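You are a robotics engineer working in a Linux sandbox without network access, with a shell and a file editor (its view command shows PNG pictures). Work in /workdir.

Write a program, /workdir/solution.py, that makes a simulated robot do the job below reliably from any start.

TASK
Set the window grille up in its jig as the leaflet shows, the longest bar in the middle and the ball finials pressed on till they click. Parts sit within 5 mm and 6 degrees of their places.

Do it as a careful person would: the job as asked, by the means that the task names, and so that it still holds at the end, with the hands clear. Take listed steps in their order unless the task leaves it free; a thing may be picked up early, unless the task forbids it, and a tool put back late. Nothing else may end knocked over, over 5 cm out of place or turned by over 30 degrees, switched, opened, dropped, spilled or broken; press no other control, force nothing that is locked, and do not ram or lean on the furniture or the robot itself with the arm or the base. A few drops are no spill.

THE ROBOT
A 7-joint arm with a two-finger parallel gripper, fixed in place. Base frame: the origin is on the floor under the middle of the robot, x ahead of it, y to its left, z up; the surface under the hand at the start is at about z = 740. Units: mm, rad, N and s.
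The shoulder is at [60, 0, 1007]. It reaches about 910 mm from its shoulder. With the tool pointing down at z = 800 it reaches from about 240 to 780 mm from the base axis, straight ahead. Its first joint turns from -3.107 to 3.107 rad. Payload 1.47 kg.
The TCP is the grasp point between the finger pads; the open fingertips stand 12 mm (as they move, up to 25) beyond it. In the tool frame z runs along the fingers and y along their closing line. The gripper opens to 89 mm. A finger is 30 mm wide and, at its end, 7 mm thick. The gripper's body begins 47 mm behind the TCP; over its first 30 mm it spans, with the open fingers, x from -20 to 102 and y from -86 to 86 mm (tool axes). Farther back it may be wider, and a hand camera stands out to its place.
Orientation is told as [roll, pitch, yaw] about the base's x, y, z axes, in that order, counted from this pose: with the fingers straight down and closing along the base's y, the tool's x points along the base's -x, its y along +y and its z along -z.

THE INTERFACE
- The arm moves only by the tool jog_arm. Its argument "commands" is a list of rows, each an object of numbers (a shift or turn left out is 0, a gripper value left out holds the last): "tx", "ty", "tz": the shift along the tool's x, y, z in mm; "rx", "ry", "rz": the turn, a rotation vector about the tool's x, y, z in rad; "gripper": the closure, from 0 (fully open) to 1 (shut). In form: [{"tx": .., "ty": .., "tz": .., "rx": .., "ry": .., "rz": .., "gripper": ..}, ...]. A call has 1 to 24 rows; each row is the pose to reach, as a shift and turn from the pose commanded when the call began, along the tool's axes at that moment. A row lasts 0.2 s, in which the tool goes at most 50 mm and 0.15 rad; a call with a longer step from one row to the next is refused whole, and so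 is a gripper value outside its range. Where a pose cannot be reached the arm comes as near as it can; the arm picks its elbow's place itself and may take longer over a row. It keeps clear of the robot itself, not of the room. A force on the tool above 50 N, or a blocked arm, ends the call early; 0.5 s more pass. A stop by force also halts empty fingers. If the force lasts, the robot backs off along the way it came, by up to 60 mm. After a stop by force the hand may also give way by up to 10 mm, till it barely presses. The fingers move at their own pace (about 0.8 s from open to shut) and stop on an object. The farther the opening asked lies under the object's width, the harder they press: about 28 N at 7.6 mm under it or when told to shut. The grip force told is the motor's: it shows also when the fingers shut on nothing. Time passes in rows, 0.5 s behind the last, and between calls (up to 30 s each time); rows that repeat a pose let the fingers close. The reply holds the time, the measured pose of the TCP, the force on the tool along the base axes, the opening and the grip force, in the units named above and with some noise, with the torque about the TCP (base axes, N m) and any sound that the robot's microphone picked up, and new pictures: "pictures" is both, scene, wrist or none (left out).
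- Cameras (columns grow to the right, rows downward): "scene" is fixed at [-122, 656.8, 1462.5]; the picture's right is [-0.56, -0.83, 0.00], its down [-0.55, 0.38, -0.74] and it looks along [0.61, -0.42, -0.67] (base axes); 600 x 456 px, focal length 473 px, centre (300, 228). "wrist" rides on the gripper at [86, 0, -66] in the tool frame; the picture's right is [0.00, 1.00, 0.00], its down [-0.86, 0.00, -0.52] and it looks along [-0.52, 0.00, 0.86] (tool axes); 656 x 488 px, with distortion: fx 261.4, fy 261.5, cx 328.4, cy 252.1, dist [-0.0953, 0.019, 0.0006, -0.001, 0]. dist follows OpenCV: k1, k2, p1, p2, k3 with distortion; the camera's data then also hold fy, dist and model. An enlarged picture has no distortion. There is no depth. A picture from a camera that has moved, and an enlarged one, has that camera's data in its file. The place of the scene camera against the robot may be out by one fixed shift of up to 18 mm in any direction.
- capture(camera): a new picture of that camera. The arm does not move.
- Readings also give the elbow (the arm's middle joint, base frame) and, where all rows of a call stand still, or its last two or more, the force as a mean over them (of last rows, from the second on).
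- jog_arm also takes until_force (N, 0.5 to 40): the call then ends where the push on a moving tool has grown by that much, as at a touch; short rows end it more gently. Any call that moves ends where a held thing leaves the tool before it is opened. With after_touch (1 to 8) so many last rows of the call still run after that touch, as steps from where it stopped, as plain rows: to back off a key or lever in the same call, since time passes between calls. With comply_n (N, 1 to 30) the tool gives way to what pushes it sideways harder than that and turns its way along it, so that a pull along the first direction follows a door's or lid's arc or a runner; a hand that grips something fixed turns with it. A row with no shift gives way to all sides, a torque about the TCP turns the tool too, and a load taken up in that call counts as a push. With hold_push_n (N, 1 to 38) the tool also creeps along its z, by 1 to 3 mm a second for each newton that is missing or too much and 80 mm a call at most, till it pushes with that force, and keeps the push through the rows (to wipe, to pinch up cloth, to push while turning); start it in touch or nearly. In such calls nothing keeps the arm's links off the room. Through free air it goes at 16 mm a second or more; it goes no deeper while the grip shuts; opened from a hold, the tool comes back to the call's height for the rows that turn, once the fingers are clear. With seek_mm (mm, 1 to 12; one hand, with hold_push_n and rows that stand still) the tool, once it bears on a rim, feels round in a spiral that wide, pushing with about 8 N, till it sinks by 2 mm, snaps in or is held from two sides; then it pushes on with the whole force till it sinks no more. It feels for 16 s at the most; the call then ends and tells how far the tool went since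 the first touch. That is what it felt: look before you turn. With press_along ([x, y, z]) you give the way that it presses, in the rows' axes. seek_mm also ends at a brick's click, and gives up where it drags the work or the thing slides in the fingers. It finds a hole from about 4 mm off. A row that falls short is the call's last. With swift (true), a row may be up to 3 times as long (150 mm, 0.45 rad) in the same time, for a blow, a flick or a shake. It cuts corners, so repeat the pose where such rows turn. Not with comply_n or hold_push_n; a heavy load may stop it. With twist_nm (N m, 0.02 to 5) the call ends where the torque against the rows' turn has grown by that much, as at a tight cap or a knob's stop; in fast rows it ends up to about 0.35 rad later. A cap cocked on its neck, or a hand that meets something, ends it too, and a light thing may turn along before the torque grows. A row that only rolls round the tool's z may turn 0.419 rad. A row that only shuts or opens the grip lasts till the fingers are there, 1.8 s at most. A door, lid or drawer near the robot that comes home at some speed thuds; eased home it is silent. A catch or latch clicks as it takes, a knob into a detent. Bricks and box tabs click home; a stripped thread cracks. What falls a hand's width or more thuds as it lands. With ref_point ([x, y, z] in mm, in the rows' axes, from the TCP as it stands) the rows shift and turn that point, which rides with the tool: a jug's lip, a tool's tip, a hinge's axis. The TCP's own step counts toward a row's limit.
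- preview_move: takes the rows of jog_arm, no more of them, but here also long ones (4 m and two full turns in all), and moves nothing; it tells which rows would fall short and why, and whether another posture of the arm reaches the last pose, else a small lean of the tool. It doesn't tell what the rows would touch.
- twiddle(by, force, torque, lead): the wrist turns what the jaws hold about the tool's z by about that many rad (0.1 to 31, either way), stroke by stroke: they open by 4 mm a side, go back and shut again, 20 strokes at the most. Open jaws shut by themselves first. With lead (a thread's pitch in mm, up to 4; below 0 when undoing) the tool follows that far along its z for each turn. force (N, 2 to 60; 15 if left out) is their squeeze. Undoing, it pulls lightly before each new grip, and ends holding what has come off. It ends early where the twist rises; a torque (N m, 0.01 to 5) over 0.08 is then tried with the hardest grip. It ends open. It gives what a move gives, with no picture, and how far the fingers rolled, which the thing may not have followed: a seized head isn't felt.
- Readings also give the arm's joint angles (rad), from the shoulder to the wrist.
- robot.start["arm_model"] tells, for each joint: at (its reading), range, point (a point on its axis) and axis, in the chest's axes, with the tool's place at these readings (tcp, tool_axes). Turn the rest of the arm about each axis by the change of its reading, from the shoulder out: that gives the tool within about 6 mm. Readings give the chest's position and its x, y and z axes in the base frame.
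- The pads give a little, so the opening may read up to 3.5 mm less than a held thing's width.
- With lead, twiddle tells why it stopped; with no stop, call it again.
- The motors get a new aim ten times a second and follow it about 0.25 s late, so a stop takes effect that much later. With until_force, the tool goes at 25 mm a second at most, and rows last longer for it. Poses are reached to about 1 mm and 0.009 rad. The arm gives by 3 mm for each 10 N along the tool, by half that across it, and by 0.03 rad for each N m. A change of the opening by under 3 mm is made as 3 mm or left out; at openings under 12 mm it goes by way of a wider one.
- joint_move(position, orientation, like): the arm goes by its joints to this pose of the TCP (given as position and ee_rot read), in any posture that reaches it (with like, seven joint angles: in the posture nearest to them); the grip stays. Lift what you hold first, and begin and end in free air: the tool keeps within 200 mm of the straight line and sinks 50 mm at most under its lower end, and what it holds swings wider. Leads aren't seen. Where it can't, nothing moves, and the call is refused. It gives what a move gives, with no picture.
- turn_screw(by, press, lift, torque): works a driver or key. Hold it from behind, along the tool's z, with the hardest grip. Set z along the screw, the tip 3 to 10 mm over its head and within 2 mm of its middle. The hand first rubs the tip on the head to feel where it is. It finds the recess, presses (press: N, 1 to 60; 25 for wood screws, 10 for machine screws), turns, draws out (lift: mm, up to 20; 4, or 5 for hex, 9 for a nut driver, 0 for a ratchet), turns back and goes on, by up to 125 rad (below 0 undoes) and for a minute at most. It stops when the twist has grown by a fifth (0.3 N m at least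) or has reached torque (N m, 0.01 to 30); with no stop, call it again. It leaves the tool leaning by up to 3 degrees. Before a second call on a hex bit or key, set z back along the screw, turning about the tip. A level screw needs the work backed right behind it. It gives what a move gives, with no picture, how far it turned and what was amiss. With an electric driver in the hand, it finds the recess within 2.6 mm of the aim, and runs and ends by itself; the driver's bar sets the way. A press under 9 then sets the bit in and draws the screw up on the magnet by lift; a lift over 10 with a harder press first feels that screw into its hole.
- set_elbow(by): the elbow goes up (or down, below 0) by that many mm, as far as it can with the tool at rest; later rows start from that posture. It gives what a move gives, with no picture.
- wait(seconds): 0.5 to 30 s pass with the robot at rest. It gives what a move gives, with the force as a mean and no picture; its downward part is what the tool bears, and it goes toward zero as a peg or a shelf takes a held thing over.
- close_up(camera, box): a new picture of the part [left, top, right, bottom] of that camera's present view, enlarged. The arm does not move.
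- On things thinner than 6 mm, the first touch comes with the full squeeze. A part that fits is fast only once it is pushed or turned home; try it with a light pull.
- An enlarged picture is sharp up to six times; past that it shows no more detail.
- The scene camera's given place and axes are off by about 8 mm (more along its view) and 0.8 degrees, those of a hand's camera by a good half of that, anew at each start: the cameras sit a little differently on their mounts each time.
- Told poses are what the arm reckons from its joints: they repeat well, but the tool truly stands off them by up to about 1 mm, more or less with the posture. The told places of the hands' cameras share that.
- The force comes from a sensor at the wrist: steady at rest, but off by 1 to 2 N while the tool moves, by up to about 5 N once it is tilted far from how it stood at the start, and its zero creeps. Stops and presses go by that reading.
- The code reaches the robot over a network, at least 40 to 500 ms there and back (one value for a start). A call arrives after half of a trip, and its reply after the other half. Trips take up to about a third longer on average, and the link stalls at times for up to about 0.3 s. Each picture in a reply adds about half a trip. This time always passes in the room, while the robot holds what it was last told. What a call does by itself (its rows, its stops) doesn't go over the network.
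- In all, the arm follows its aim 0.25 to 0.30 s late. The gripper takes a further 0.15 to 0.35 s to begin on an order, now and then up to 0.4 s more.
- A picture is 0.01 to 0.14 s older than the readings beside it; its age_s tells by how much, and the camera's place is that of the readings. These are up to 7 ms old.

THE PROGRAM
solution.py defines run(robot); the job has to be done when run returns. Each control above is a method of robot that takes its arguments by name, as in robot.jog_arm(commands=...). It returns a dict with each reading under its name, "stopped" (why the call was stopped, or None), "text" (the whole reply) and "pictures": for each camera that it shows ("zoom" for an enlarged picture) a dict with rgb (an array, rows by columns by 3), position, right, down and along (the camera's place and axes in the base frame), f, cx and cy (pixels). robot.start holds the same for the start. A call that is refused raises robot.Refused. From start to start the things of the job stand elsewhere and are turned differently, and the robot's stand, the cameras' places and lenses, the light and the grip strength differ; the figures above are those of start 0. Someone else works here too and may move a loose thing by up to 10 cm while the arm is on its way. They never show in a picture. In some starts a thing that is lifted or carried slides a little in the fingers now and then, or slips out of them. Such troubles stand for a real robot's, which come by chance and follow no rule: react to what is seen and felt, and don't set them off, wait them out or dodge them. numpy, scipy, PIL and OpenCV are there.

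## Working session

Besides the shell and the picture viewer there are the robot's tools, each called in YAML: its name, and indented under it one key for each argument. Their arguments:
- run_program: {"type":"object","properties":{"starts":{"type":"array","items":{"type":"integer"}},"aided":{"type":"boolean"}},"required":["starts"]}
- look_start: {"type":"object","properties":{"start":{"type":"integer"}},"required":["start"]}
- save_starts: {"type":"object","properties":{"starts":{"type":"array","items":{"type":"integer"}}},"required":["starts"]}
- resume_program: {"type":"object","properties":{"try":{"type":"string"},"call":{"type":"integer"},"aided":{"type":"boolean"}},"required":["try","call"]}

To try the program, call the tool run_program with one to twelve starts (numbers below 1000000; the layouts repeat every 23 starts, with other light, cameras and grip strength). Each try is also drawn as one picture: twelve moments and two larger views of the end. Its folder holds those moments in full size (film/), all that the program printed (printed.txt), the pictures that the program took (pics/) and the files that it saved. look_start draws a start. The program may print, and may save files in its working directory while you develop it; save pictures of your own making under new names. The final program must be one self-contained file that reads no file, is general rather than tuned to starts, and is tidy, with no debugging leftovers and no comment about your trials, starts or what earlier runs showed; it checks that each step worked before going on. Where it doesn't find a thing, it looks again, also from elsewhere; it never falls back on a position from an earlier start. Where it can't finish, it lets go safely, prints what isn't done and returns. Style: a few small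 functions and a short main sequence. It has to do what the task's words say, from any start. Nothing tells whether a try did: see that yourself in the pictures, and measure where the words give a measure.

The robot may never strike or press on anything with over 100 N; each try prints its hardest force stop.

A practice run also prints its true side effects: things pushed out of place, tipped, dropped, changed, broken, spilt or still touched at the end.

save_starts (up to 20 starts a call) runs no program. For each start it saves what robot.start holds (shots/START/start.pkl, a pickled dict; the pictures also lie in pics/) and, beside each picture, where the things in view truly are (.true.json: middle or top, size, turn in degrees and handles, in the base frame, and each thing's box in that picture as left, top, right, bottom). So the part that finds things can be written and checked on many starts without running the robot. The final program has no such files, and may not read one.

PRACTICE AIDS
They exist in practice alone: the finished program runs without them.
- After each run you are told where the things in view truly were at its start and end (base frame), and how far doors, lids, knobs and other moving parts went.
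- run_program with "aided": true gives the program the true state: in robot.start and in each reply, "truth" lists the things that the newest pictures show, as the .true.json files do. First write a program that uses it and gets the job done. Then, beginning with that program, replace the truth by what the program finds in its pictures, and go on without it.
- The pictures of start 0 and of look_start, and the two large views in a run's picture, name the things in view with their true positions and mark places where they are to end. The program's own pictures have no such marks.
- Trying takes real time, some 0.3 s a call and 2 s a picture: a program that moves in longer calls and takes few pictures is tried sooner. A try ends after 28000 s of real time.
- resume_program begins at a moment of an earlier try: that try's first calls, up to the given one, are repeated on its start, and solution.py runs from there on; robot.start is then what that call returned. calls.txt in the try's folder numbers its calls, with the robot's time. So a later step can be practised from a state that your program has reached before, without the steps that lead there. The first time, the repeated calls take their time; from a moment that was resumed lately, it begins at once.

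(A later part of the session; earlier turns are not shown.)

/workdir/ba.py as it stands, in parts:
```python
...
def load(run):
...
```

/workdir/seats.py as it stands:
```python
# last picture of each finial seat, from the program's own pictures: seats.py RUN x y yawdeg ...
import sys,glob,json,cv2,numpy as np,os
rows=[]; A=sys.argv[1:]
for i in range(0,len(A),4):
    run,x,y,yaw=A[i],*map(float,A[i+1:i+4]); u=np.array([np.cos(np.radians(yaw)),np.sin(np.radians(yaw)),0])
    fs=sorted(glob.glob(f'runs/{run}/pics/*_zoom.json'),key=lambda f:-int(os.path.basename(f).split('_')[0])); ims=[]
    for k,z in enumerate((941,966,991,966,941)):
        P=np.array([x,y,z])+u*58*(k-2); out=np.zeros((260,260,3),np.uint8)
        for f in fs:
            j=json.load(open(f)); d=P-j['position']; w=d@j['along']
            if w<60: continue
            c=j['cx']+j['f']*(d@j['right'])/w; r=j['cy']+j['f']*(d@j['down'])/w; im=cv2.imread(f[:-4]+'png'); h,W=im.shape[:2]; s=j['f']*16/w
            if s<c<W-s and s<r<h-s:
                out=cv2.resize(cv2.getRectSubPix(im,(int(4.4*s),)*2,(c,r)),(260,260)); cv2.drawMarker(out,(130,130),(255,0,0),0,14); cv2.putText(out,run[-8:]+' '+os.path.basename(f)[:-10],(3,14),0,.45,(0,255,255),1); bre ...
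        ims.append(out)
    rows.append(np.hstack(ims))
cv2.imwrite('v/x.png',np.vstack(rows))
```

View /workdir/v/ends.png

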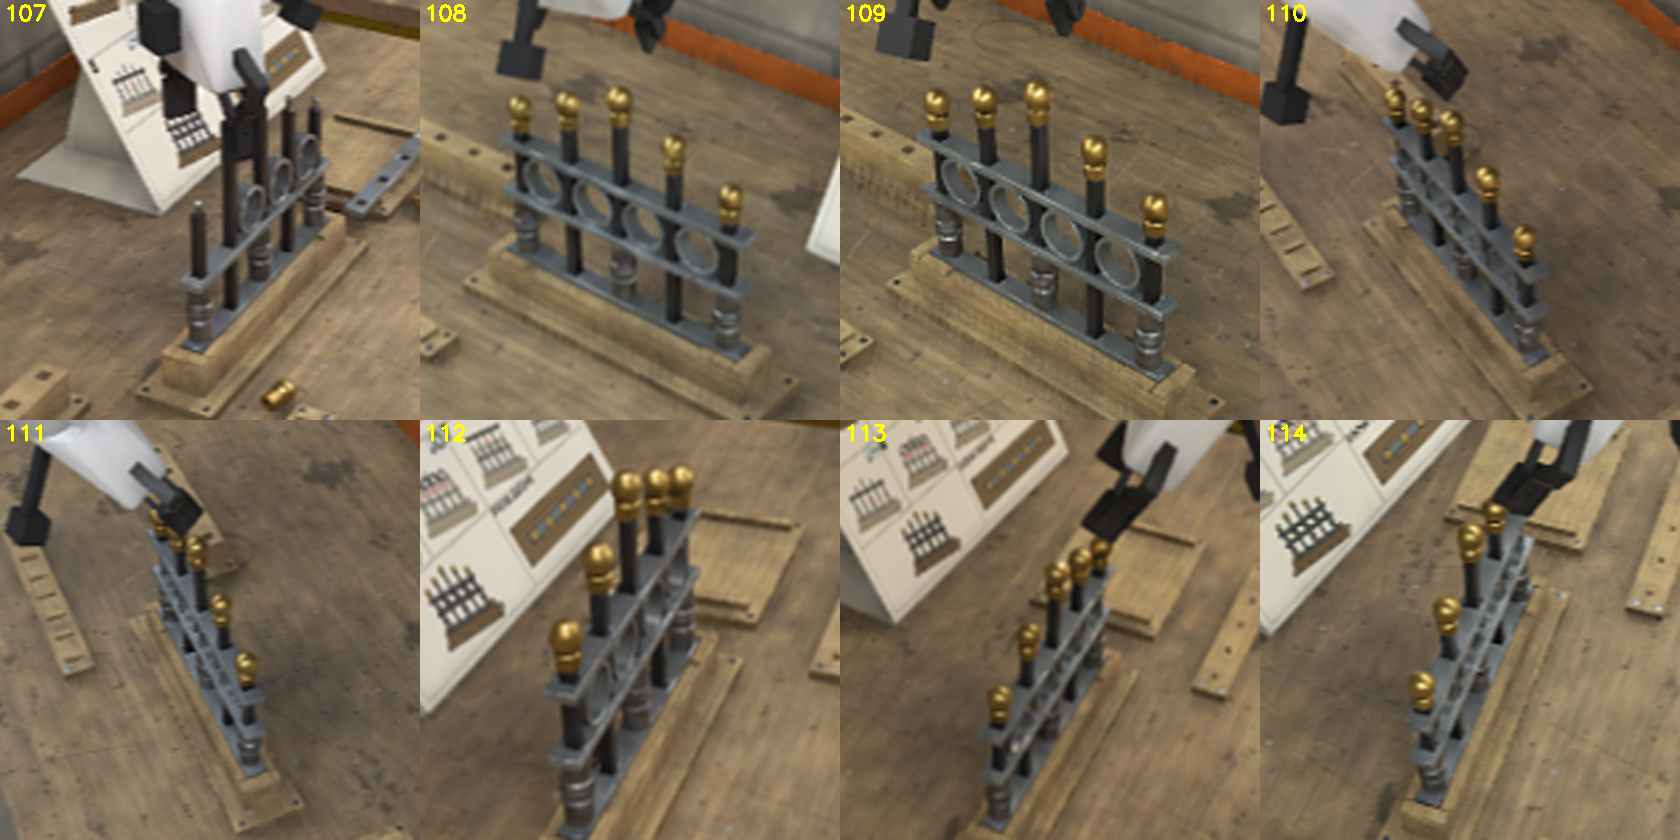

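```bash
cd /workdir && export OMP_NUM_THREADS=1 && python seats.py 046_start111 467 325 135 046_start114 467 325 135 && cp v/x.png v/y.png && ls runs/046_start107/pics/*.png | wc -l && python - <<'EOF'
import glob,json,numpy as np,os
fs=sorted(glob.glob('runs/046_start107/pics/*.json'),key=lambda f:int(os.path.basename(f).split('_')[0]))
s=[]
for f in fs:
    n=int(os.path.basename(f).split('_')[0])
    if not 1000<n<2100: continue
    j=json.load(open(f)); p,a=np.array(j['position']),np.array(j['along'])
    d=a+np.array(j['right'])*(328-j['cx'])/j['f']+np.array(j['down'])*(244-j['cy'])/j['f']; g=p+d*(760-p[2])/d[2]
    s.append(f"{n}{os.path.basename(f).split('_')[1][0]}:{g[0]:.0f},{g[1]:.0f}")
print(' '.join(s))
EOF
cat src/g_work.py
```

```text
872
1009z:594,21 1018z:551,139 1026z:370,153 1032z:99,-124 1035z:42,-155 1050z:584,158 1055z:555,-378 1063z:558,-367 1069z:520,84 1072z:519,72 1084z:565,-0 1089z:455,446 1097z:395,425 1106z:509,106 1109z:512,100 1121z:668,-46 1129z:346,330 1138z:433,308 1146z:511,196 1149z:512,192 1163z:667,10 1170z:648,277 1178z:604,212 1189z:431,114 1194z:431,105 1199z:428,174 1206z:433,165 1212w:439,-273 1215w:527,33 1218w:396,323 1221w:107,465 1224w:392,471 1228w:351,207 1233w:582,248 1236w:395,127 1241w:634,66 1244w:407,-80 1249w:594,-223 1252w:379,-165 1257w:493,-383 1260w:234,-312 1264w:411,-309 1267w:529,-10 1270w:425,290 1273w:151,460 1276w:337,506 1279w:324,238 1284w:551,306 1287w:378,165 1292w:622,132 1295w:415,-37 1300w:616,-158 1303w:395,-126 1308w:535,-329 1311w:271,-290 1317w:315,-519 1320w:357,-361 1323w:520,-87 1326w:467,228 1329w:225,438 1332w:313,519 1335w:313,250 1340w:533,330 1343w:368,179 1348w:615,161 1351w:415,-21 1356w:623,-134 1359w:400,-110 1364w:550,-305 1367w:283,-279 1372w:339,-507 1375w:471,-222 1378w:518,94 1381w:351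,364 1384w:49,466 1387w:329,511 1390w:321,242 1395w:546,314 1398w:375,169 1404w:619,141 1407w:415,-33 1412w:618,-151 1415w:397,-121 1420w:539,-322 1423w:275,-287 1428w:322,-515 1431w:455,-253 1434w:524,60 1437w:376,344 1440w:80,466 1443w:365,489 1446w:338,222 1451w:567,278 1454w:387,147 1459w:628,100 1462w:411,-58 1467w:606,-190 1470w:387,-146 1475w:516,-355 1478w:253,-302 1482w:385,-335 1485w:525,-49 1488w:446,260 1491w:190,450 1495w:378,483 1498w:344,216 1503w:572,266 1506w:391,138 1511w:631,87 1514w:410,-66 1519w:602,-205 1522w:383,-154 1527w:507,-367 1530w:246,-305 1537z:428,170 1545z:435,168 1553z:500,166 1562z:430,114 1570z:429,104 1576w:445,-266 1579w:528,43 1582w:387,332 1585w:97,465 1588w:381,479 1591w:345,213 1596w:576,260 1599w:392,134 1604w:632,79 1607w:411,-70 1612w:600,-210 1615w:384,-157 1620w:502,-372 1623w:241,-307 1628z:497,308 1635z:500,303 1639w:456,-246 1642w:522,65 1645w:373,346 1648w:76,465 1651w:359,493 1654w:335,226 1659w:564,285 1662w:384,150 1668w:627,107 1671w:412,-54 1676w:608,-184 1679w:388,-142 1684w:519,-350 1687w:256,-298 1691w:434,-281 1694w:528,27 1697w:400,319 1700w:114,463 1703w:400,466 1706w:354,202 1711w:585,239 1714w:395,121 1719w:635,58 1722w:407,-85 1727w:589,-230 1730w:375,-170 1735w:488,-389 1738w:231,-315 1742w:448,-258 1745w:524,52 1748w:381,339 1751w:90,467 1754w:373,485 1757w:342,219 1762w:572,270 1765w:389,141 1770w:631,91 1774w:411,-64 1779w:604,-199 1782w:385,-150 1787w:508,-362 1790w:248,-303 1794w:406,-313 1797w:528,-20 1800w:429,286 1803w:157,456 1806w:345,502 1809w:329,235 1814w:555,299 1817w:380,159 1822w:624,125 1825w:414,-44 1830w:613,-169 1833w:394,-132 1838w:531,-336 1841w:264,-294 1845w:373,-346 1848w:523,-63 1851w:454,250 1854w:203,446 1857w:390,473 1860w:350,208 1865w:581,251 1868w:394,128 1873w:635,71 1876w:408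,-78 1881w:595,-217 1884w:379,-163 1889w:496,-378 1893w:237,-311 1902z:499,312 1910z:500,303 1922z:430,114 1927z:432,105 1933z:452,-271 1940z:448,-275 1946z:374,-306 1952z:376,-304 1959z:440,-338 1966z:435,-341 1973z:332,-420 1979z:328,-422 1985z:501,-288 1991z:500,-335 1995w:459,-245 1998w:523,68 2001w:372,348 2004w:73,468 2007w:357,494 2010w:334,227 2015w:562,286 2018w:384,151 2023w:627,110 2026w:412,-53 2031w:609,-182 2034w:389,-141 2039w:521,-347 2042w:257,-298 2047z:500,307 2054z:502,302 2058w:364,-354 2061w:523,-78 2064w:461,237 2067w:218,442 2070w:406,460 2074w:355,198 2079w:589,234 2082w:396,117 2087w:636,51 2090w:406,-88 2095w:588,-236 2098w:375,-173


# ---------------------------------------------------------------- handling the parts

SURE_MATCH, FAIR_MATCH = 0.45, 0.28
HOVER, MOST_SURVEYS = 32, 45


def spiral(step):
    """A small level shift that is a little wider and goes another way at each step."""
    return shift(*apply(turn('z', 137.5 * step), [np.sqrt(step), 0, 0]))


class Seat:
    """Where a part is to go: its pose against a guide, if there is one, and how far above that it may be let go."""

    def __init__(self, kind, T, guide=None, drop=4.0):
        self.kind, self.offset, self.guide, self.drop, self.part = kind, T, guide, drop, None

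    @property
    def T(self):
        return self.guide.T @ self.offset if self.guide else self.offset

    def raised(self, height):
        return shift(*height * (self.guide.T[:3, 2] if self.guide else UP)) @ self.T

    def entry(self, terrain):
        """How far above its seat the part hangs free."""
        return terrain.depths(apply(self.T, self.kind.shape.skin))[:, 0].max() + 4


class Fitter:
    """Finds the parts, takes them and sets them in their seats; part is the one in the hand."""

    def __init__(self, robot):
        self.arm, self.bench, self.part = Pilot(robot), None, None
        self.setbacks, self.surveys, self.urgent = 0, 0, []

    # Looking

    def tour(self, stops, terrain, mount):
        """Pictures from stops given as (bearing, distance, height, yaw, tilt) round the shoulder."""
        views = []
        for bearing, distance, height, yaw, tilt in stops:
            T = shift(*self.arm.kin.shoulder[:2]) @ turn('z', bearing) @ shift(distance, 0, height) @ hand(yaw, tilt)
            postures, costs = self.arm.rate([T], [self.arm.points], terrain)
            if np.isfinite(costs[0]):
                self.arm.go(T, postures[0], terrain)
                views.append(self.arm.view(mount))
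        return views

    def survey(self):
        """Looks the whole bench over for all that is missing, from other places each time."""
        known, self.surveys = self.bench is not None, self.surveys + 1
        if self.surveys > MOST_SURVEYS:
            raise Trouble('looking further is of no use')
        terrain = self.bench.hazards() if known and not self.bench.missing(LEAFLET) else Terrain([], 950)
        mount, offset = (self.bench.mount, self.arm.luck.uniform(-12, 12)) if known else (np.eye(4), 0)
        self.arm.spread(89, terrain)
        views = self.tour([(a + offset, 420, 1220, 0, 30) for a in (-40, 0, 40, 80)], terrain, mount)
        bench = self.bench or Bench(views, 740.0)
        bearings = [a + offset for a in range(132, -133, -12)
                    if bench.inset(apply(turn('z', a + offset), [520, 0, 0]) + self.arm.kin.shoulder) > 50]
        looks = itertools.cycle([(540, 1060, 35, 30), (370, 1060, 65, 15), (540, 1060, -35, 30), (370, 1060, -65, 15)])
        views += self.tour([(a, *look) for a, look in zip(bearings, looks)], terrain, mount)
        if known:
            return bench.find(views, self.arm.scene)
        bench.gauge(views)
        self.bench = bench
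        with contextlib.suppress(Trouble):
            bench.gauge(views, self.feel_bench())

    def touch(self, spots, tilts, terrain, way=0 * UP):
        """Sets the shut fingertips lightly on one of the spots, from which they can go that way; False if they miss."""
        arm, shut = self.arm, hand_points(0, 0)[::2]
        poses = [shift(*spot + 2 * UP) @ hand(yaw, tilt) @ shift(15 * np.sign(tilt), 0, -fingertip(0))
                 for spot in spots for yaw in range(0, 360, 30) for tilt in tilts]
        postures, costs = arm.rate(poses, [np.r_[shut, shut + way @ T[:3, :3]] for T in poses], terrain, 70)
        if not np.isfinite(costs).any():
            return False
        arm.spread(0, self.bench.terrain())
        arm.go(shift(z=18) @ poses[costs.argmin()], postures[costs.argmin()], self.bench.terrain())
        return not arm.jog(shift(z=-28) @ arm.aim, 10, until_force=4)

    def feel_bench(self):
        """The bench's height as the fingertips feel it on a clear patch."""
        spots = [rest.foot for rest in self.bench.free_rests(RING, self.arm.kin.shoulder)[:12]]
        touched, felt = self.touch(spots, [0], self.bench.terrain()), self.arm.at[2, 3] - fingertip(0)
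        self.arm.rise(self.bench.terrain())
        self.arm.scene = None
        if not touched or abs(felt - self.bench.height) > 7:
            raise Trouble('the bench is not felt where it is seen')
        return felt

    def look(self, thing, bearing, slant):
        """A close picture of the thing, seen toward that bearing and so many degrees off the vertical."""
        sight = apply(turn('z', bearing) @ turn('y', -slant), -UP)
        self.arm.face(thing.middle, sight, 170 + 0.4 * thing.shape.size, self.bench.hazards(thing))
        return self.arm.view(self.bench.mount, np.r_[thing.points + 10, thing.points - 10])

    def examine(self, thing):
        """Takes the thing's exact pose from two close pictures; False if it is not seen there."""
        outward = heading(thing.place - self.arm.kin.shoulder)
        self.arm.spread(89, self.bench.terrain())
        try:
            views = [self.look(thing, outward + side, 30) for side in (-55, 55)]
            thing.examined = (Evidence(thing, views, self.bench).weigh() > thing.kind.sure
                              and (thing.kind not in BARS or self.find_tenon(thing, views)))
        except Trouble as trouble:
            print(f'No close look at the {thing.kind.name}: {trouble}.')
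            thing.examined = False
            self.arm.pause()
        return thing.examined

    def find_tenon(self, bar, views):
        """Whether the bar's tenon is seen where it should be; a fallen bar may have it at the other end."""
        others, outward, still = self.bench.around(bar), heading(bar.place - self.arm.kin.shoulder), (0.01, 0.01, 0.01)
        if bar.socketed:
            return fit(Thing(TENON, bar.T), views, others, (0.7, 0.7, 1.5), still) > TENON.sure
        ends = [Thing(TENON, bar.T), Thing(TENON, bar.T @ shift(z=bar.shape.low[2] - 11) @ turn('x', 180))]
        matches = [fit(end, [self.look(end, outward + side, 20) for side in (-55, 55)], others, (1, 1, 6), still, end.T)
                   for end in ends]
        bar.T = ends[np.argmax(matches)].T
        return max(matches) > TENON.sure - 0.05

    def stock(self, kind, patience=4):
        """The unmounted things of a kind, each seen from close by; looks round again while any is missing."""
        bench = self.bench
        pool = bench.loose if kind.grips else bench.fixtures
        for surveys in range(patience + 1):
            if surveys:
                self.survey()
            for thing in [thing for thing in pool if thing.kind is kind and not thing.examined]:
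                if not self.examine(thing):
                    bench.dismiss(thing)
            if not bench.missing(kind):
                break
        things = [thing for thing in pool if thing.kind is kind]
        if not things:
            raise Trouble(f'no {kind.name} is to be found')
        return things

    def take_stock(self):
        """Finds all the parts and fixtures."""
        for kind in STOCK:
            if kind is not LEAFLET:
                with contextlib.suppress(Trouble):
                    self.stock(kind, 2)
        self.find_urgent()

    # Planning

    def placings(self, seat, holds, terrain, slack=0.0):
        """For each hold the cost, the part's spin and the posture of the best way into the seat."""
        ways = [(k, spin, drop, shift(z=drop) @ T) for k, hold in enumerate(holds)
                for spin, T in zip(seat.kind.spins, seat.T @ seat.kind.spins @ inverse(hold.held))
                if T[2, 2] < -0.25 and (drop := hold.shortfall(T, terrain)) <= seat.drop + slack]
        entry = seat.entry(terrain)
        postures, costs = self.arm.rate([way[3] for way in ways], [holds[way[0]].points for way in ways], terrain,
                                        entry + HOVER)
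        best, foot = [(np.inf, None, None)] * len(holds), Thing(seat.kind, seat.T).foot
        for (k, spin, drop, T), q, cost in zip(ways, postures, costs):
            sight = np.linspace((T @ self.arm.camera)[:3, 3], foot, 40) + UP * (entry + 12)
            cost += 2 * np.sqrt(drop) + 3 * max(T[2, 0] - 0.3, 0) + 3 * (terrain.depths(sight)[:, 1] > 0).any()
            best[k] = min(best[k], (cost, spin, q), key=lambda way: way[0])
        return best

    def takings(self, thing, more=(), without=()):
        """Ways to take hold of the thing, as (cost, thing, grip, the tool's pose, posture)."""
        terrain, ways, parts = self.bench.terrain(more, [thing, *without]), [], thing.T @ thing.kind.spins
        for grip in thing.kind.grips:
            tools = parts @ inverse(grip.held)
            askew = np.abs(np.arccos(parts[:, 2, 2].clip(-1, 1)) - np.arccos(grip.attitude[2, 2]))
            level = np.abs(tools[:, 2, 1]) < np.abs(tools[:, 2, 1]).min() + np.maximum(1.2 * askew, 0.12)
            for T in tools[level & ((askew < 0.9) | thing.fallen) & (tools[:, 2, 2] < -0.25)]:
                if (drop := grip.shortfall(T, terrain)) < 3 and (not thing.fallen or grip.clears(thing, T)):
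                    ways.append((grip, drop, shift(z=drop) @ T))
        postures, costs = self.arm.rate([way[2] for way in ways], [way[0].points for way in ways], terrain, 70)
        return [(cost + grip.cost + drop / 2, thing, grip, T, q)
                for (grip, drop, T), q, cost in zip(ways, postures, costs) if np.isfinite(cost)]

    def plans(self, takings, seat):
        """Those of the takings that bring the part into the seat, best first."""
        grips = list(dict.fromkeys(way[2] for way in takings))
        terrain = self.bench.terrain(without=[way[1] for way in takings])
        onward = {grip: way[0] for grip, way in zip(grips, self.placings(seat, grips, terrain))}
        plans = [(cost + onward[way[1]] + self.arm.luck.uniform(0, self.setbacks) - 5 * (way[0] in self.urgent), *way)
                 for cost, *way in takings if np.isfinite(onward[way[1]])]
        return sorted(plans, key=lambda plan: plan[0])

    def stopover(self, takings, rests):
        """The best of the takings that bring the part to the first of these rests that it can get to, and its seat."""
        for rest in rests:
            if plans := self.plans(takings, seat := Seat(rest.kind, rest.T, drop=7 if rest.kind is RAIL else 4)):
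                return plans[0][1:], seat
        raise Trouble('a part cannot be taken hold of')

    def aside(self, thing):
        """A way to take the thing to a clear patch of the bench, and its seat there."""
        return self.stopover(self.takings(thing), self.bench.free_rests(thing.kind, self.arm.kin.shoulder))

    def regrip(self, takings, seat):
        """The best of the takings to set the part down so that another grip brings it into the seat, and where."""
        rests = self.bench.free_rests(seat.kind, self.arm.kin.shoulder)
        later = self.plans([way for rest in rests[:24] for way in self.takings(rest)], seat)
        return self.stopover(takings, dict.fromkeys([plan[1] for plan in later] + rests))

    def blocker(self, things):
        """A loose part that keeps the fingers from one of the things."""
        for thing, other in itertools.product(things, self.bench.loose):
            near = other is not thing and cdist(thing.points, other.points).min() < 40
< truncated lines 214-240 >
...ing, hold, T, q):
        """Takes hold of the thing with the tool at T and lifts it clear, away from the bench's edge."""
        arm, bench, terrain = self.arm, self.bench, self.bench.terrain()
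        arm.spread(hold.width + SLACK, terrain)
        arm.go(shift(z=55) @ T, q, terrain)
        before, thing.examined = thing.T, False
        view = arm.view(bench.mount, thing.points)
        yaw = min(3, 200 / thing.shape.size)
        if fit(thing, [view], bench.around(thing), (1.5, 1.5, 0.4), (0.5, 0.5, yaw)) < 0.85 * thing.kind.sure:
            thing.T = before
            raise Trouble(f'the {thing.kind.name} is not where it was')
        T = thing.T @ inverse(before) @ T
        arm.settle(shift(z=arm.at[2, 3] - T[2, 3]) @ T)
        arm.jog(shift(z=T[2, 3] - arm.at[2, 3]) @ arm.aim, 20, until_force=6)
        if arm.at[2, 3] > T[2, 3] + 3.5:
            raise Trouble(f'the fingers do not get round the {thing.kind.name}')
        arm.set_fingers(0)
        if not self.grips(hold.width):
            arm.set_fingers(hold.width + SLACK)
            bench.dismiss(thing)
            raise Trouble(f'the fingers missed the {thing.kind.name}')
        bench.loose.remove(thing)
        self.part, self.origin, self.taken_at = thing, Seat(thing.kind, thing.T, drop=12), (T, q)
        self.hold = Hold(hold.held, hold.width)
        self.carry(inverse(arm.at) @ thing.T)
        arm.jog(shift(z=10) @ arm.aim, 25)
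        arm.sidestep(bench.ways_in(thing.middle), bench.terrain())
        arm.rise(bench.terrain())
        self.check_hold(arm.view(bench.mount, apply(arm.at, arm.load)))

    def drag(self, thing):
        """Draws a part toward the open with the shut fingertips pressed on its top."""
        arm, terrain, points = self.arm, self.bench.terrain(without=[thing]), thing.points
        ways = [apply(turn('z', yaw), [40, 0, 0]) for yaw in range(0, 360, 30)]
        way = min(ways, key=lambda way: self.bench.hindrance(thing, way, terrain, arm.kin.shoulder)
                  + arm.luck.uniform(0, 0.1 * self.setbacks))
        for radius in (30, 80, np.inf):
            near = points[np.linalg.norm(points - thing.middle, axis=1) < radius]
            if self.touch(near[near[:, 2] > near[:, 2].max() - 2][:12], (-45, -25, 0, 25, 45), terrain, way):
                arm.rub(way, until_force=20)
                thing.T = shift(*way) @ thing.T
                return

    def grips(self, width):
        return width - 4.5 < self.arm.opening < width + 6

    def carry(self, held):
        self.hold.held, self.arm.load = held, apply(held, self.part.shape.sample)

    def check_hold(self, *views):
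        """Makes sure that the part is still in the fingers, and takes its pose there from the views."""
        part, at = self.part, self.arm.at
        views, roll, pads = [view.carried(at) for view in views], 4 if part.kind is FINIAL else 0.3, at @ shift(z=14)

        def guess(play, doubt, jolt=np.eye(4)):
            thing, swing = Thing(part.kind, jolt @ at @ self.hold.held), play * np.clip(200 / part.shape.size, 1, 3)
            return fit(thing, views, self.bench.things, (play, 0.5, play), (roll, swing, roll), pads) - doubt, thing.T

        if not self.grips(self.hold.width):
            raise Trouble(f'the {part.kind.name} has slipped out')
        guesses = [guess(0.4, 0), guess(1.5, 0.025), guess(6, 0.06)]
        guesses += [guess(2, 0.035, shift(z=-slide)) for slide in (6, 12, 18, 24)]
        if max(match for match, _ in guesses) < SURE_MATCH:
            guesses += [guess(5, 0.1, pads @ turn('y', angle) @ inverse(pads)) for angle in range(-90, 91, 10)]
        match, T = max(guesses, key=lambda entry: entry[0])
        if match < FAIR_MATCH:
            raise Trouble(f'the {part.kind.name} is not seen in the fingers')
        spun = np.degrees(twist(at @ self.hold.held, T)[5]) if part.kind in (SLEEVE, RING, FINIAL) else 0
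        part.T = T @ turn('z', -spun)
        self.carry(inverse(at) @ part.T)

    def poised(self, seat, spin, height):
        """The tool's pose, close to the present one, that holds the part so high over its seat."""
        T = seat.raised(height) @ spin @ inverse(self.hold.held)
        if np.linalg.norm(rotvec(self.arm.aim[:3, :3].T @ T[:3, :3])) > 0.4:
            raise Trouble(f'the {seat.kind.name} has turned in the fingers')
        return T

    def line_up(self, seat, spin, height):
        """Looks at the part and at its guide from two heights over the seat, until they are seen to be in line."""
        arm, guide, views = self.arm, seat.guide, []
        home = guide and guide.T
        for above in (HOVER, 12, 22, 6):
            before = self.poised(seat, spin, height + above)
            arm.jog(before, 80)
            target = seat.raised(height - 30)[:3, 3] + [[-15], [15]]
            views = views[-1:] + [arm.view(self.bench.mount, np.r_[apply(arm.at, arm.load), target])]
            self.check_hold(*views)
            if len(views) < 2:
                continue
            if guide:
                guide.T, lean = home, 0.8 if guide.kind in BARS else 0.05
                if fit(guide, views, self.bench.around(guide) + [self.part], (0.8, 0.8, 0.3), (lean, lean, 0.2),
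                       shift(*guide.foot)) < FAIR_MATCH:
                    guide.T = home
            after = self.poised(seat, spin, height + above)
            if np.linalg.norm(apply(after, arm.load) - apply(before, arm.load), axis=1).max() < 5:
                return

    def lower(self, T, engaged):
        """Lowers the tool to T, feeling round where it sticks less than engaged mm from there.

        False if the part does not get there, nor so far in that it cannot but follow its guide when let go.
        """
        arm = self.arm
        bias, lowest, pecks = inverse(arm.at) @ arm.aim, np.inf, 0
        while pecks < 8:
            aside = spiral(max(pecks - 1, 0))
            if pecks > 1:
                arm.jog(shift(z=2) @ arm.aim, 20)
                arm.jog(aside @ shift(z=arm.at[2, 3] - T[2, 3]) @ T @ bias, 20)
            arm.jog(aside @ shift(z=-1.5) @ T @ bias, 15, until_force=14 if pecks else 7)
            left = arm.at[2, 3] - T[2, 3]
            if left < 3 or not self.grips(self.hold.width) or (pecks and left > engaged):
                break
            pecks, lowest = 1 if left < lowest - 5 else pecks + 1, min(lowest, left)
        if left >= 3 and self.part.kind is FINIAL and self.grips(self.hold.width):
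            arm.rub(0 * UP, seek_mm=5)
        return arm.at[2, 3] - T[2, 3] < np.clip(engaged - 11, 3, 22) and self.grips(self.hold.width)

    def press(self, clicks):
        """Presses down until the count of clicks heard has passed that number; False if it does not."""
        arm, start, calm = self.arm, self.arm.aim, self.arm.force[2]
        while arm.clicks == clicks and arm.force[2] - calm < 39 and start[2, 3] - arm.aim[2, 3] < 26:
            arm.jog(shift(z=-2.5) @ arm.aim, 10)
        arm.jog(start, 20)
        return arm.clicks > clicks

    def put(self, seat):
        """Sets the held part in the seat, a finial until it clicks, and takes the hand away."""
        arm, terrain, clicks = self.arm, self.bench.terrain(), self.arm.clicks
        cost, spin, q = self.placings(seat, [self.hold], terrain, 2)[0]
        if not np.isfinite(cost):
            raise Trouble(f'the {seat.kind.name} does not go in as it is held')
        entry, snaps = seat.entry(terrain), seat.kind is FINIAL and seat.guide
        arm.go(seat.raised(entry + HOVER) @ spin @ inverse(self.hold.held), q, terrain)
        for attempt in range(6):
            self.line_up(seat, spin, entry)
            T = self.poised(seat, spin, 0)
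            drop = max(self.hold.shortfall(T, terrain), 2.0 if snaps else 0)
            if drop > seat.drop + 3:
                raise Trouble(f'the {seat.kind.name} does not go in as it is held')
            arm.settle(spiral(attempt) @ self.poised(seat, spin, entry))
            if self.lower(spiral(attempt) @ shift(z=drop) @ T, entry - drop - 9) and (not snaps or self.press(clicks)):
                return self.let_go(seat.T)
            arm.jog(shift(z=T[2, 3] + entry - arm.at[2, 3] + 5) @ arm.aim, 30)
        raise Trouble(f'the {seat.kind.name} does not go in')

    def let_go(self, T):
        """Opens the fingers, leaving the part at about this pose."""
        self.arm.jog(shift(z=max(self.arm.at[2, 3] - self.arm.aim[2, 3], 0)) @ self.arm.aim, 20)
        self.arm.set_fingers(self.hold.width + SLACK)
        self.part.T, self.part.examined = T, False
        self.bench.loose.append(self.part)
        self.part, self.arm.load = None, np.zeros((0, 3))
        self.arm.rise(self.bench.terrain())

    def lay_down(self):
        """Lays the held part on a clear patch of the bench."""
        terrain = self.bench.terrain()
        for rest in self.bench.free_rests(self.part.kind, self.arm.kin.shoulder):
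            if np.isfinite(self.placings(seat := Seat(rest.kind, rest.T, drop=10), [self.hold], terrain)[0][0]):
                return self.put(seat)

    def feel_down(self):
        """Lowers a part that may hang askew in the fingers by feel, if possible to where it was taken."""
        arm, terrain, (T, q) = self.arm, self.bench.terrain(), self.taken_at
        arm.load = np.vstack([apply(turn('y', angle), arm.load[::6]) for angle in range(-90, 91, 15)])
        with contextlib.suppress(Trouble):
            arm.go(shift(z=max(terrain.headroom(apply(T, arm.points)), 0)) @ T, q, terrain)
        arm.jog(shift(z=T[2, 3] + 3 - arm.aim[2, 3]) @ arm.aim, 25, until_force=6)
        self.let_go(self.origin.T)

    def recover(self):
        """Frees the hand after trouble: a part that is still held goes back where it came from, or on the bench."""
        for way_out in (lambda: self.put(self.origin), self.lay_down, self.feel_down):
            self.arm.pause()
            if self.part and self.arm.opening > 5:
                with contextlib.suppress(Trouble):
                    self.arm.rise(self.bench.terrain())
                    way_out()
        if self.part:
            self.arm.set_fingers(self.hold.width + 2 * SLACK)
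        self.part, self.arm.load = None, np.zeros((0, 3))

    def review(self, radius):
        """Looks anew at the loose parts within this radius of the last work, and for all that is missing."""
        for thing in self.bench.loose * (self.arm.scene is not None):
            if np.linalg.norm((thing.place - self.arm.scene)[:2]) < radius and not self.examine(thing):
                self.bench.dismiss(thing)
        self.take_stock()

    @contextlib.contextmanager
    def attempt(self, seat=None):
        """Guards a try: after trouble the hand is freed, and what may have been upset is looked at again."""
        try:
            yield
        except Trouble as trouble:
            print(f'Trying again: {trouble}.')
            self.setbacks += 1
            with contextlib.suppress(Trouble):
                self.recover()
                if seat:
                    self.search_seat(seat)
                self.review(250 if self.setbacks % 3 else np.inf)

    def sits(self, thing, seat):
        """Whether the thing is seen to sit in its seat."""
        jig = self.stock(JIG)[0]
        outward = heading(jig.T[:3, 1] * np.sign(jig.T[:3, 1] @ (jig.place - self.arm.kin.shoulder)))
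        self.arm.spread(89, self.bench.terrain())
        views, lean = [], min(2.5, 200 / thing.shape.size)
        for side, slant in ((20, 50), (-35, 45), (60, 35)):
            views.append(self.look(Thing(seat.kind, seat.T), outward + side, slant))
            thing.T = seat.T
            match = fit(thing, views, self.bench.around(thing), (1.5, 1.5, 2.5), (lean, lean, lean))
            off = np.abs(thing.points - apply(seat.T, thing.shape.sample)).max(0)
            _, coloured = Evidence(thing, views, self.bench).sight(thing)
            if match > FAIR_MATCH and coloured > 0.25 and off[2] < 3.5 and off[:2].max() < 5.5:
                thing.T = seat.T
                fit(thing, views, self.bench.around(thing), (1.2, 1.2, 0.2), (0.01, 0.01, lean / 2))
                return True
        return False

    def trace(self, thing, seat):
        """Looks along the way into the seat for a part that may not have arrived there."""
        for height in np.arange(0, seat.drop, 15):
            thing.T = seat.raised(height)
            if self.examine(thing):
                return True
        self.bench.dismiss(thing)

    def accept(self, thing, seat):
        """Counts the part as mounted if it sits in the seat; a finial that has clicked need only be seen on its bar."""
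        if not self.sits(thing, seat):
            near = self.trace(thing, seat) and np.linalg.norm(thing.place - seat.T[:3, 3]) < 9
            if not near or thing.kind is not FINIAL:
                return False
        self.bench.loose.remove(thing)
        self.bench.mounted.append(thing)
        seat.part = thing
        return True

    def search_seat(self, seat):
        """Looks whether a part that was lost over the seat has fallen into it; a finial is yet to be pressed."""
        if self.bench.missing(seat.kind) and np.linalg.norm((self.arm.scene - seat.T[:3, 3])[:2]) < 80:
            self.bench.loose.append(thing := Thing(seat.kind, seat.T))
            if self.trace(thing, seat) and seat.kind is not FINIAL:
                self.accept(thing, seat)

    def make_room(self):
        """Moves the parts that the grille would wall in to the open bench."""
        self.setbacks = 0
        for _ in range(8):
            with self.attempt():
                self.take_stock()
                if not self.urgent:
                    return
                way, seat = self.aside(self.urgent[self.setbacks % len(self.urgent)])
                self.take(*way)
                self.put(seat)

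    def confirm(self, seat):
        """Looks whether the part is still in its seat, and sets one there anew if it is not."""
        if seat.part in self.bench.mounted and not self.sits(seat.part, seat):
            self.bench.mounted.remove(seat.part)
        if seat.part not in self.bench.mounted:
            self.install(seat)

    def install(self, seat, supports=()):
        """Brings a part of the right kind into the seat, trying again after any trouble; returns the part."""
        self.setbacks = 0
        for _ in range(18):
            with self.attempt(seat):
                for support in supports:
                    self.confirm(support)
                (thing, *way), goal = self.choose(self.stock(seat.kind), seat)
                self.take(thing, *way)
                self.put(goal)
                if goal is seat and not self.accept(thing, seat):
                    raise Trouble(f'the {seat.kind.name} does not sit in its place')
            if seat.part in self.bench.mounted:
                return seat.part
        raise Trouble(f'a {seat.kind.name} could not be set in its place')
```

View /workdir/v/y.png

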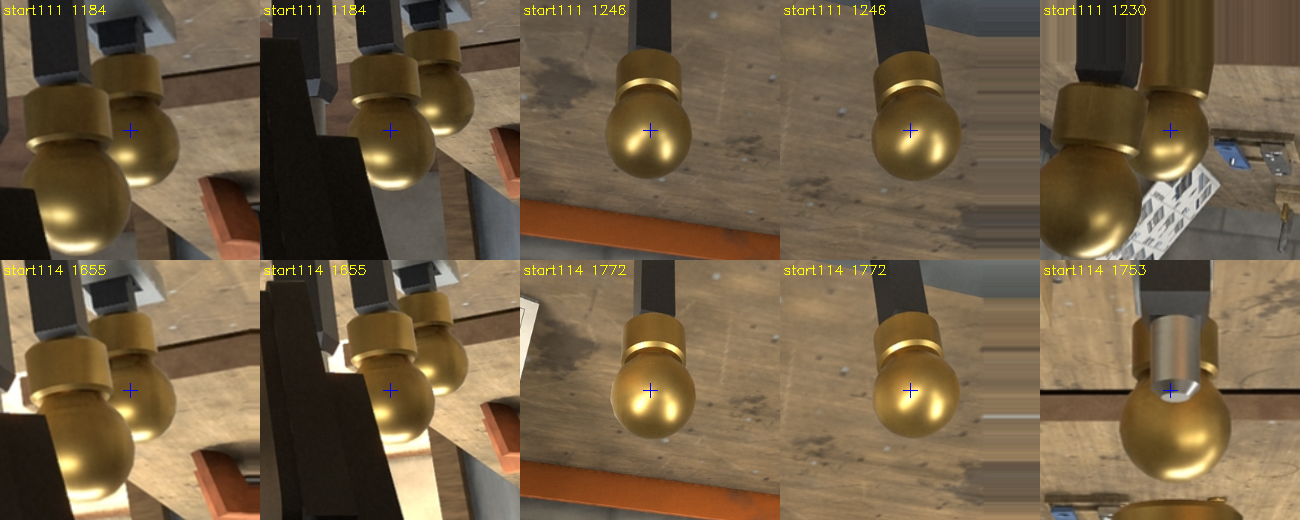

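```bash
cd /workdir && cat src/e_spot.py src/h_main.py
```

```text
# ---------------------------------------------------------------- spotting things in several pictures

class Hull:
    """How far the views agree that a colour fills the points of a region, from -1 to 1."""

    def __init__(self, views, weights, colour, wood, low, high, cell):
        self.views, self.region, self.images, self.levels = views, (low, high, cell), [], {}
        for view, weight in zip(views, weights):
            likeness = view.likeness(colour, wood)
            self.images.append(np.int16(1000 * np.dstack([np.minimum(likeness, 1.5 * likeness) * weight, weight])))

    def level(self, z):
        if z not in self.levels:
            total = sum(np.float32(view.onto(image, *self.region, z)) for view, image in zip(self.views, self.images))
            self.levels[z] = np.maximum(total[..., 0] / np.maximum(total[..., 1], 1000), -1)
        return self.levels[z]


@functools.cache
def stencil(kind, rest):
    """Points in a thing and points around it as it rests on the bench, on a few levels."""
    T, gap = kind.rests[rest], 1.6 * kind.cell
    if kind is LEAFLET:
        rises, across = np.arange(0, 200, 18), np.arange(-195, 200, 30)
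        front, sides = grid([-10, -18, -26], across, [0]), grid([0], [-240, -225, 225, 240], rises)
        return apply(T, grid([0], across, rises)).round(), np.r_[front, apply(T, sides)].round()
    skin = apply(T, kind.shape.skin)
    low, high = skin.min(0), skin.max(0)
    bottom = max(low[2], JIG_TOP * (high[2] > 100))
    heights = np.arange(3 * ((high[2] - 1) // 3), bottom, -3 * np.ceil((high[2] - bottom) / 24))
    points = grid(*(np.arange(low[k] - 2 * gap, high[k] + 2 * gap, kind.cell / 3) for k in (0, 1)),
                  np.r_[heights[0] + 9 * np.arange(1, 3), heights])
    points = np.random.default_rng(0).permutation(points)[:60000]
    solid = kind.shape.holds(apply(inverse(T), points))
    away = cKDTree(skin).query(points, distance_upper_bound=2 * gap)[0]
    return points[solid][:160], points[~solid & (away > gap) & (away < 2 * gap)][:160]


def spot(kind, hull, height, allowed):
    """Scores and poses for things of this kind in their rests; allowed tells at which places they can be."""
    low, _, cell = hull.region
    found = []
    for rest, T in enumerate(kind.rests):
        inner, outer = stencil(kind, rest)
        points = np.r_[inner, outer]
        heights, storey = np.unique(points[:, 2], return_inverse=True)
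        radii = np.linalg.norm(points[:, :2], axis=1)
        pad, core = int(radii.max() / cell) + 2, radii[:len(inner)].argmin()
        volume = np.pad([hull.level(height + z) for z in heights], ((0, 0), (pad, pad), (pad, pad)))
        near = np.ones((2 * int(max(radii[core], kind.shape.size / 16) / cell + 1) + 1,) * 2)
        cells = np.argwhere(cv2.dilate(hull.level(height + inner[core, 2]), near) > 0.2)
        cells = cells[allowed(low + cells * cell)]
        starts = (cells + pad) @ [volume.shape[2], 1]
        yaws = np.linspace(0, 360, int(4 * radii.max() / cell), endpoint=False)
        scores = np.zeros((len(yaws), len(cells)), 'f4')
        for yaw, score in zip(yaws, scores):
            x, y, _ = np.round(apply(turn('z', yaw), points) / cell).astype(int).T
            steps = (storey * volume.shape[1] + x) * volume.shape[2] + y
            likely = volume.ravel()[steps[:20, None] + starts].mean(0) > 0.1
            values = volume.ravel()[steps[:, None] + starts[likely]]
            score[likely] = values[:len(inner)].mean(0) - values[len(inner):].clip(0).mean(0)
        found += [(score - 0.03 * rest, shift(*low + at * cell, height) @ turn('z', yaws[k]) @ T)
                  for score, k, at in zip(scores.max(0), scores.argmax(0), cells) if score > 0.1]
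    return found


def rummage(kind, hull, height, allowed):
    """Like spot, for a part that may lie at any slant: draws poses at random and improves the best of them."""
    luck, shape, (low, _, cell) = np.random.default_rng(0), kind.shape, hull.region
    levels = [hull.level(height + z) for z in np.arange(0, shape.size + 50, cell)]
    volume, corner = np.pad(np.dstack(levels), 1, constant_values=-1), np.r_[low, height] - cell
    filled = corner + cell * np.argwhere(volume > 0.5)
    filled = filled[allowed(filled[:, :2])]
    if not len(filled):
        return []
    centre, extent = (shape.low + shape.high) / 2, shape.high - shape.low
    cloud = luck.uniform(shape.low - 4 * cell, shape.high + 4 * cell, (6000, 3))
    solid, away = shape.holds(cloud), shape.tree.query(cloud)[0] / cell
    inner, outer = cloud[solid] - centre, cloud[~solid & (away > 1.6) & (away < 3.2)] - centre
    play = np.r_[6 / np.linalg.norm(extent * (1 - np.eye(3)), axis=1), np.sqrt(extent) / 3]

    def score(poses, count):
        cells = np.round((apply(poses, np.r_[inner[:count], outer[:count]]) - corner) / cell).astype(int)
        values = volume[tuple(cells.clip(0, np.array(volume.shape) - 1).T)]
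        return values[:count].mean(0) - values[count:].clip(0).mean(0)

    poses = pose(Rotation.from_quat(luck.normal(size=(40000, 4))).as_matrix(), luck.choice(filled, 40000))
    poses = poses @ pose(p=-luck.choice(inner, 40000))
    poses = poses[np.argsort(-np.concatenate([score(batch, 20) for batch in np.split(poses, 20)]))[:250]]
    scores = score(poses, 70)
    for wild in np.geomspace(2.5, 0.3, 300):
        jolts = luck.normal(0, wild * play, (len(poses), 6))
        tries = poses @ pose(matrix(jolts[:, :3]), jolts[:, 3:])
        better = (values := score(tries, 70)) > scores
        poses[better], scores[better] = tries[better], values[better]
    return list(zip(scores, poses @ shift(*-centre)))


def clash(a, b):
    """Whether two things would take up the same room."""
    if np.linalg.norm(a.place - b.place) > a.shape.size + b.shape.size:
        return False
    points = apply(inverse(b.T), a.points[:200])
    margin = 2 * a.kind.cell
    return np.mean(b.shape.tree.query(points, distance_upper_bound=margin)[0] < margin) > 0.3


class Bench:
    """What is known of the workplace: the bench itself, and the things that are fixed, loose or mounted."""

    def __init__(self, views, height):
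        sheet = ((250, -400), (700, 600), 6, height)
        tints = np.concatenate([v.onto(v.tint, *sheet)[v.onto(v.uncovered(), *sheet) > 0.99] for v in views])
        self.wood = np.median(tints[np.abs(tints - np.median(tints, 0))[:, 0] < 0.12], 0)
        self.mount, self.height = np.eye(4), height
        self.fixtures, self.loose, self.mounted, self.mistakes = [], [], [], []
        self.find_top(views, 0.15)

    @property
    def things(self):
        return self.fixtures + self.loose + self.mounted

    def terrain(self, more=(), without=()):
        return Terrain([thing for thing in self.things + list(more) if thing not in without], self.height)

    def hazards(self, *more):
        """The terrain with all that may be there though it is not known to be."""
        unsure = any(self.missing(kind) for kind in BARS)
        racks = [Thing(GRILLE, thing.T) for thing in self.fixtures if thing.kind is BAR_RACK and unsure]
        return self.terrain([*more, *racks, *self.mistakes[-4:]])

    def around(self, thing):
        return [other for other in self.things if other is not thing]

    def gauge(self, views, felt=None):
        """Finds out how the camera sits on the hand and where exactly the bench's top is, and what stands on it."""
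        self.mount, self.height = calibrate(views, self.wood, felt or self.height, felt)
        self.fixtures, self.loose = [], []
        for view in views:
            view.T = view.told @ self.mount
        self.find_top(views, 0.4)
        self.find(views)

    def find_top(self, views, agreement):
        """Maps how far each place lies inside the bench's edge, taking as wood what the views agree on so well."""
        weights = [view.uncovered() * self.sharpness(view) for view in views]
        hull = Hull(views, weights, 'wood', self.wood, MAP_LOW, MAP_HIGH, 5.0)
        wood = cv2.medianBlur((hull.level(self.height) > agreement).astype('u1'), 7)
        wood = cv2.morphologyEx(wood, cv2.MORPH_OPEN, cv2.getStructuringElement(cv2.MORPH_ELLIPSE, (11, 11)))
        outlines = cv2.findContours(wood, cv2.RETR_EXTERNAL, cv2.CHAIN_APPROX_SIMPLE)[0]
        if not outlines:
            raise Trouble('no bench is to be seen')
        corners = cv2.boxPoints(cv2.minAreaRect(max(outlines, key=cv2.contourArea))).round().astype('i4')
        self.top = 5 * cv2.distanceTransform(cv2.fillConvexPoly(0 * wood, corners, 1), cv2.DIST_L2, 5)

    def sharpness(self, view):
        return np.minimum(500 ** 2 / ((view.floor_points(self.height) - view.eye) ** 2).sum(2), 1).astype('f4')

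    def cells(self, places):
        cells = np.clip(np.round((places[..., :2] - MAP_LOW) / 5), 0, np.array(self.top.shape) - 1).astype(int)
        return cells[..., 0], cells[..., 1]

    def inset(self, places):
        return self.top[self.cells(places)]

    def dismiss(self, thing):
        """Strikes off a thing that turned out not to be there."""
        (self.loose if thing.kind.grips else self.fixtures).remove(thing)
        self.mistakes.append(thing)

    def free_rests(self, kind, shoulder):
        """Ways for a part to lie on clear patches, away from the bench's edge and not behind the jig, best first."""
        free, rests = (self.top > 50).astype('u1'), []
        for thing in self.things:
            for far in (1, 1.15, 1.3, 1.45) if thing.kind is JIG else [1]:
                free[self.cells(shoulder + (thing.points - shoulder) * far)] = 0
        room = (5 * cv2.distanceTransform(free, cv2.DIST_L2, 5)).clip(0, 90)
        places = np.insert(MAP_LOW + 20 * np.argwhere(free[::4, ::4]), 2, self.height, 1)
        for T, yaw in itertools.product([T for T in kind.rests if Thing(kind, T).foot[2] < 1], range(0, 360, 30)):
            part = Thing(kind, turn('z', yaw) @ shift(*-Thing(kind, T).middle[:2]) @ T)
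            clear = room[self.cells(places[:, None] + part.points[:60])].min(1)
            merit = clear - ((np.linalg.norm((places - shoulder)[:, :2], axis=1) - 480) / 22) ** 2 - 1e3 * (clear < 15)
            for _ in range(3):
                best = merit.argmax()
                rests.append((merit[best], Thing(kind, shift(*places[best]) @ part.T)))
                merit[np.linalg.norm(places - places[best], axis=1) < 100] = -np.inf
        return [rest for merit, rest in sorted(rests, key=lambda entry: -entry[0]) if merit > -100]

    def hindrance(self, thing, way, terrain, shoulder):
        """How near a thing comes to the others, the bench's edge and the end of the arm's reach if shifted this way."""
        depths, goal = terrain.depths(thing.points + 3 * UP + np.linspace(way / 4, way, 4)[:, None]), thing.middle + way
        beyond = max(np.linalg.norm((goal - shoulder)[:2]) - 660, 0)
        return (depths > 0).mean((0, 1)) @ [5, 1, 1, 1, 1] + (self.inset(goal) < 60) + beyond / 20

    def ways_in(self, place):
        """Rising ways from a place near the bench's edge toward its middle, best first."""
        ways = np.array([apply(turn('z', yaw), [far, 0, far / 4]) for far in (30, 60, 90) for yaw in range(0, 360, 15)])
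        gains = self.inset(place + ways).clip(0, 130) - self.inset(place) - np.linalg.norm(ways, axis=1) / 3
        return ways[np.argsort(-gains)[:np.sum(gains > 10)]]

    def missing(self, kind):
        return STOCK[kind] - sum(thing.kind is kind for thing in self.things)

    def find(self, views, scene=None):
        """Looks in the views for all that is missing; round the scene of a mishap parts may lie at any slant."""
        cells = np.argwhere(self.top)
        low, high = MAP_LOW + 5 * cells.min(0), MAP_LOW + 5 * cells.max(0)
        for colour, kinds in itertools.groupby(filter(self.missing, STOCK), lambda kind: kind.colour):
            known, kinds = [thing for thing in self.things if thing.kind.colour != 'pale'], list(kinds)
            weights = (view.uncovered(known) * self.sharpness(view)
                       * (colour == 'paper' or self.inset(view.floor_points(self.height)) > 5) for view in views)
            hull = Hull(views, weights, colour, self.wood, low, high, min(kind.cell for kind in kinds))
            for kind in kinds:
                (self.loose if kind.grips else self.fixtures).extend(self.best(kind, hull, scene))
            del hull
            self.leave_out_leaflet()

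    def leave_out_leaflet(self):
        """Strikes the patch under and behind the leaflet off the map of the bench."""
        patch = grid(np.arange(0, 400, 3), np.arange(-213, 214, 3), [0])
        for leaflet in (thing for thing in self.fixtures if thing.kind is LEAFLET):
            self.top[self.cells(leaflet.place + apply(turn('z', heading(leaflet.T[:3, 2])), patch))] = 0

    def possible(self, places):
        return (self.inset(places) > 8) & (np.hypot(*places.T) < 1100)

    def best(self, kind, hull, scene):
        """The likeliest things of one kind, as many as are missing, told by their colour and then by their edges."""
        taken = [thing for thing in self.things if (thing.kind.colour == 'pale') == (kind.colour == 'pale')]
        mistakes, count, rated = [thing for thing in self.mistakes if thing.kind is kind], self.missing(kind), []
        found = spot(kind, hull, self.height, self.possible)
        if scene is not None and kind.grips:
            slanted = rummage(kind, hull, self.height, lambda places: self.possible(places) & (
                np.linalg.norm(places - scene[:2], axis=1) < 150 + kind.shape.size))
            found += [(score - (0.1 if len(mistakes) % 2 else 0.35), T) for score, T in slanted]
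        for score, T in sorted(found, key=lambda entry: -entry[0]):
            thing = Thing(kind, T)
            if len(rated) == count + 2 + len(mistakes) or (score < 0.25 and kind.grips):
                break
            if not any(clash(thing, other) for other in taken):
                taken.append(Thing(kind, T))
                yaw = min(25, np.degrees(2.6 * kind.cell / kind.shape.size))
                views = sorted(hull.views, key=lambda view: view.remoteness(thing))[:5]
                match = fit(thing, views, self.things, (0.7 * kind.cell, 0.7 * kind.cell, 1.5), (0.5, 0.5, yaw))
                rated.append((score + match - 0.25 * sum(clash(thing, other) for other in mistakes), thing))
        return [thing for _, thing in sorted(rated, key=lambda entry: -entry[0])[:count]]


# ---------------------------------------------------------------- the job

def build(fitter):
    """The leaflet's steps, in their order."""
    fitter.survey()
    fitter.take_stock()
    jig = fitter.stock(JIG)[0]
    base = fitter.install(Seat(RAIL, shift(z=JIG_TOP + 4), jig))
    fitter.make_room()
    bars = {}
    for k, kind in ((0, SHORT_BAR), (4, SHORT_BAR), (1, MEDIUM_BAR), (3, MEDIUM_BAR), (2, LONG_BAR)):
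        top = SOCKET_FLOOR - kind.shape.low[2]
        bars[k] = fitter.install(Seat(kind, shift(STATIONS[k], 0, top - JIG_TOP - 4), base))
    for k in (0, 2, 4):
        foot = bars[k].shape.low[2] - SOCKET_FLOOR
        fitter.install(Seat(SLEEVE, shift(z=foot + JIG_TOP + 38), bars[k], drop=85))
    middle = fitter.install(Seat(RAIL, base.T @ shift(z=68), drop=55))
    rings = [Seat(RING, shift(x, 0, 27) @ turn('x', 90), middle) for x in STATIONS[:4] + PITCH / 2]
    for seat in rings:
        fitter.install(seat)
    fitter.install(Seat(RAIL, base.T @ shift(z=122), drop=15), supports=rings)
    for k in (0, 4, 1, 3, 2):
        fitter.install(Seat(FINIAL, shift(z=12), bars[k]))


def run(robot):
    fitter = Fitter(robot)
    try:
        build(fitter)
    except Trouble as trouble:
        mounted = [thing.kind for thing in fitter.bench.mounted] if fitter.bench else []
        left = [f'{count - mounted.count(kind)} x {kind.name}' for kind, count in STOCK.items()
                if kind.grips and mounted.count(kind) < count]
        print(f'Stopped, as {trouble}. Not mounted: {", ".join(left)}.')
```

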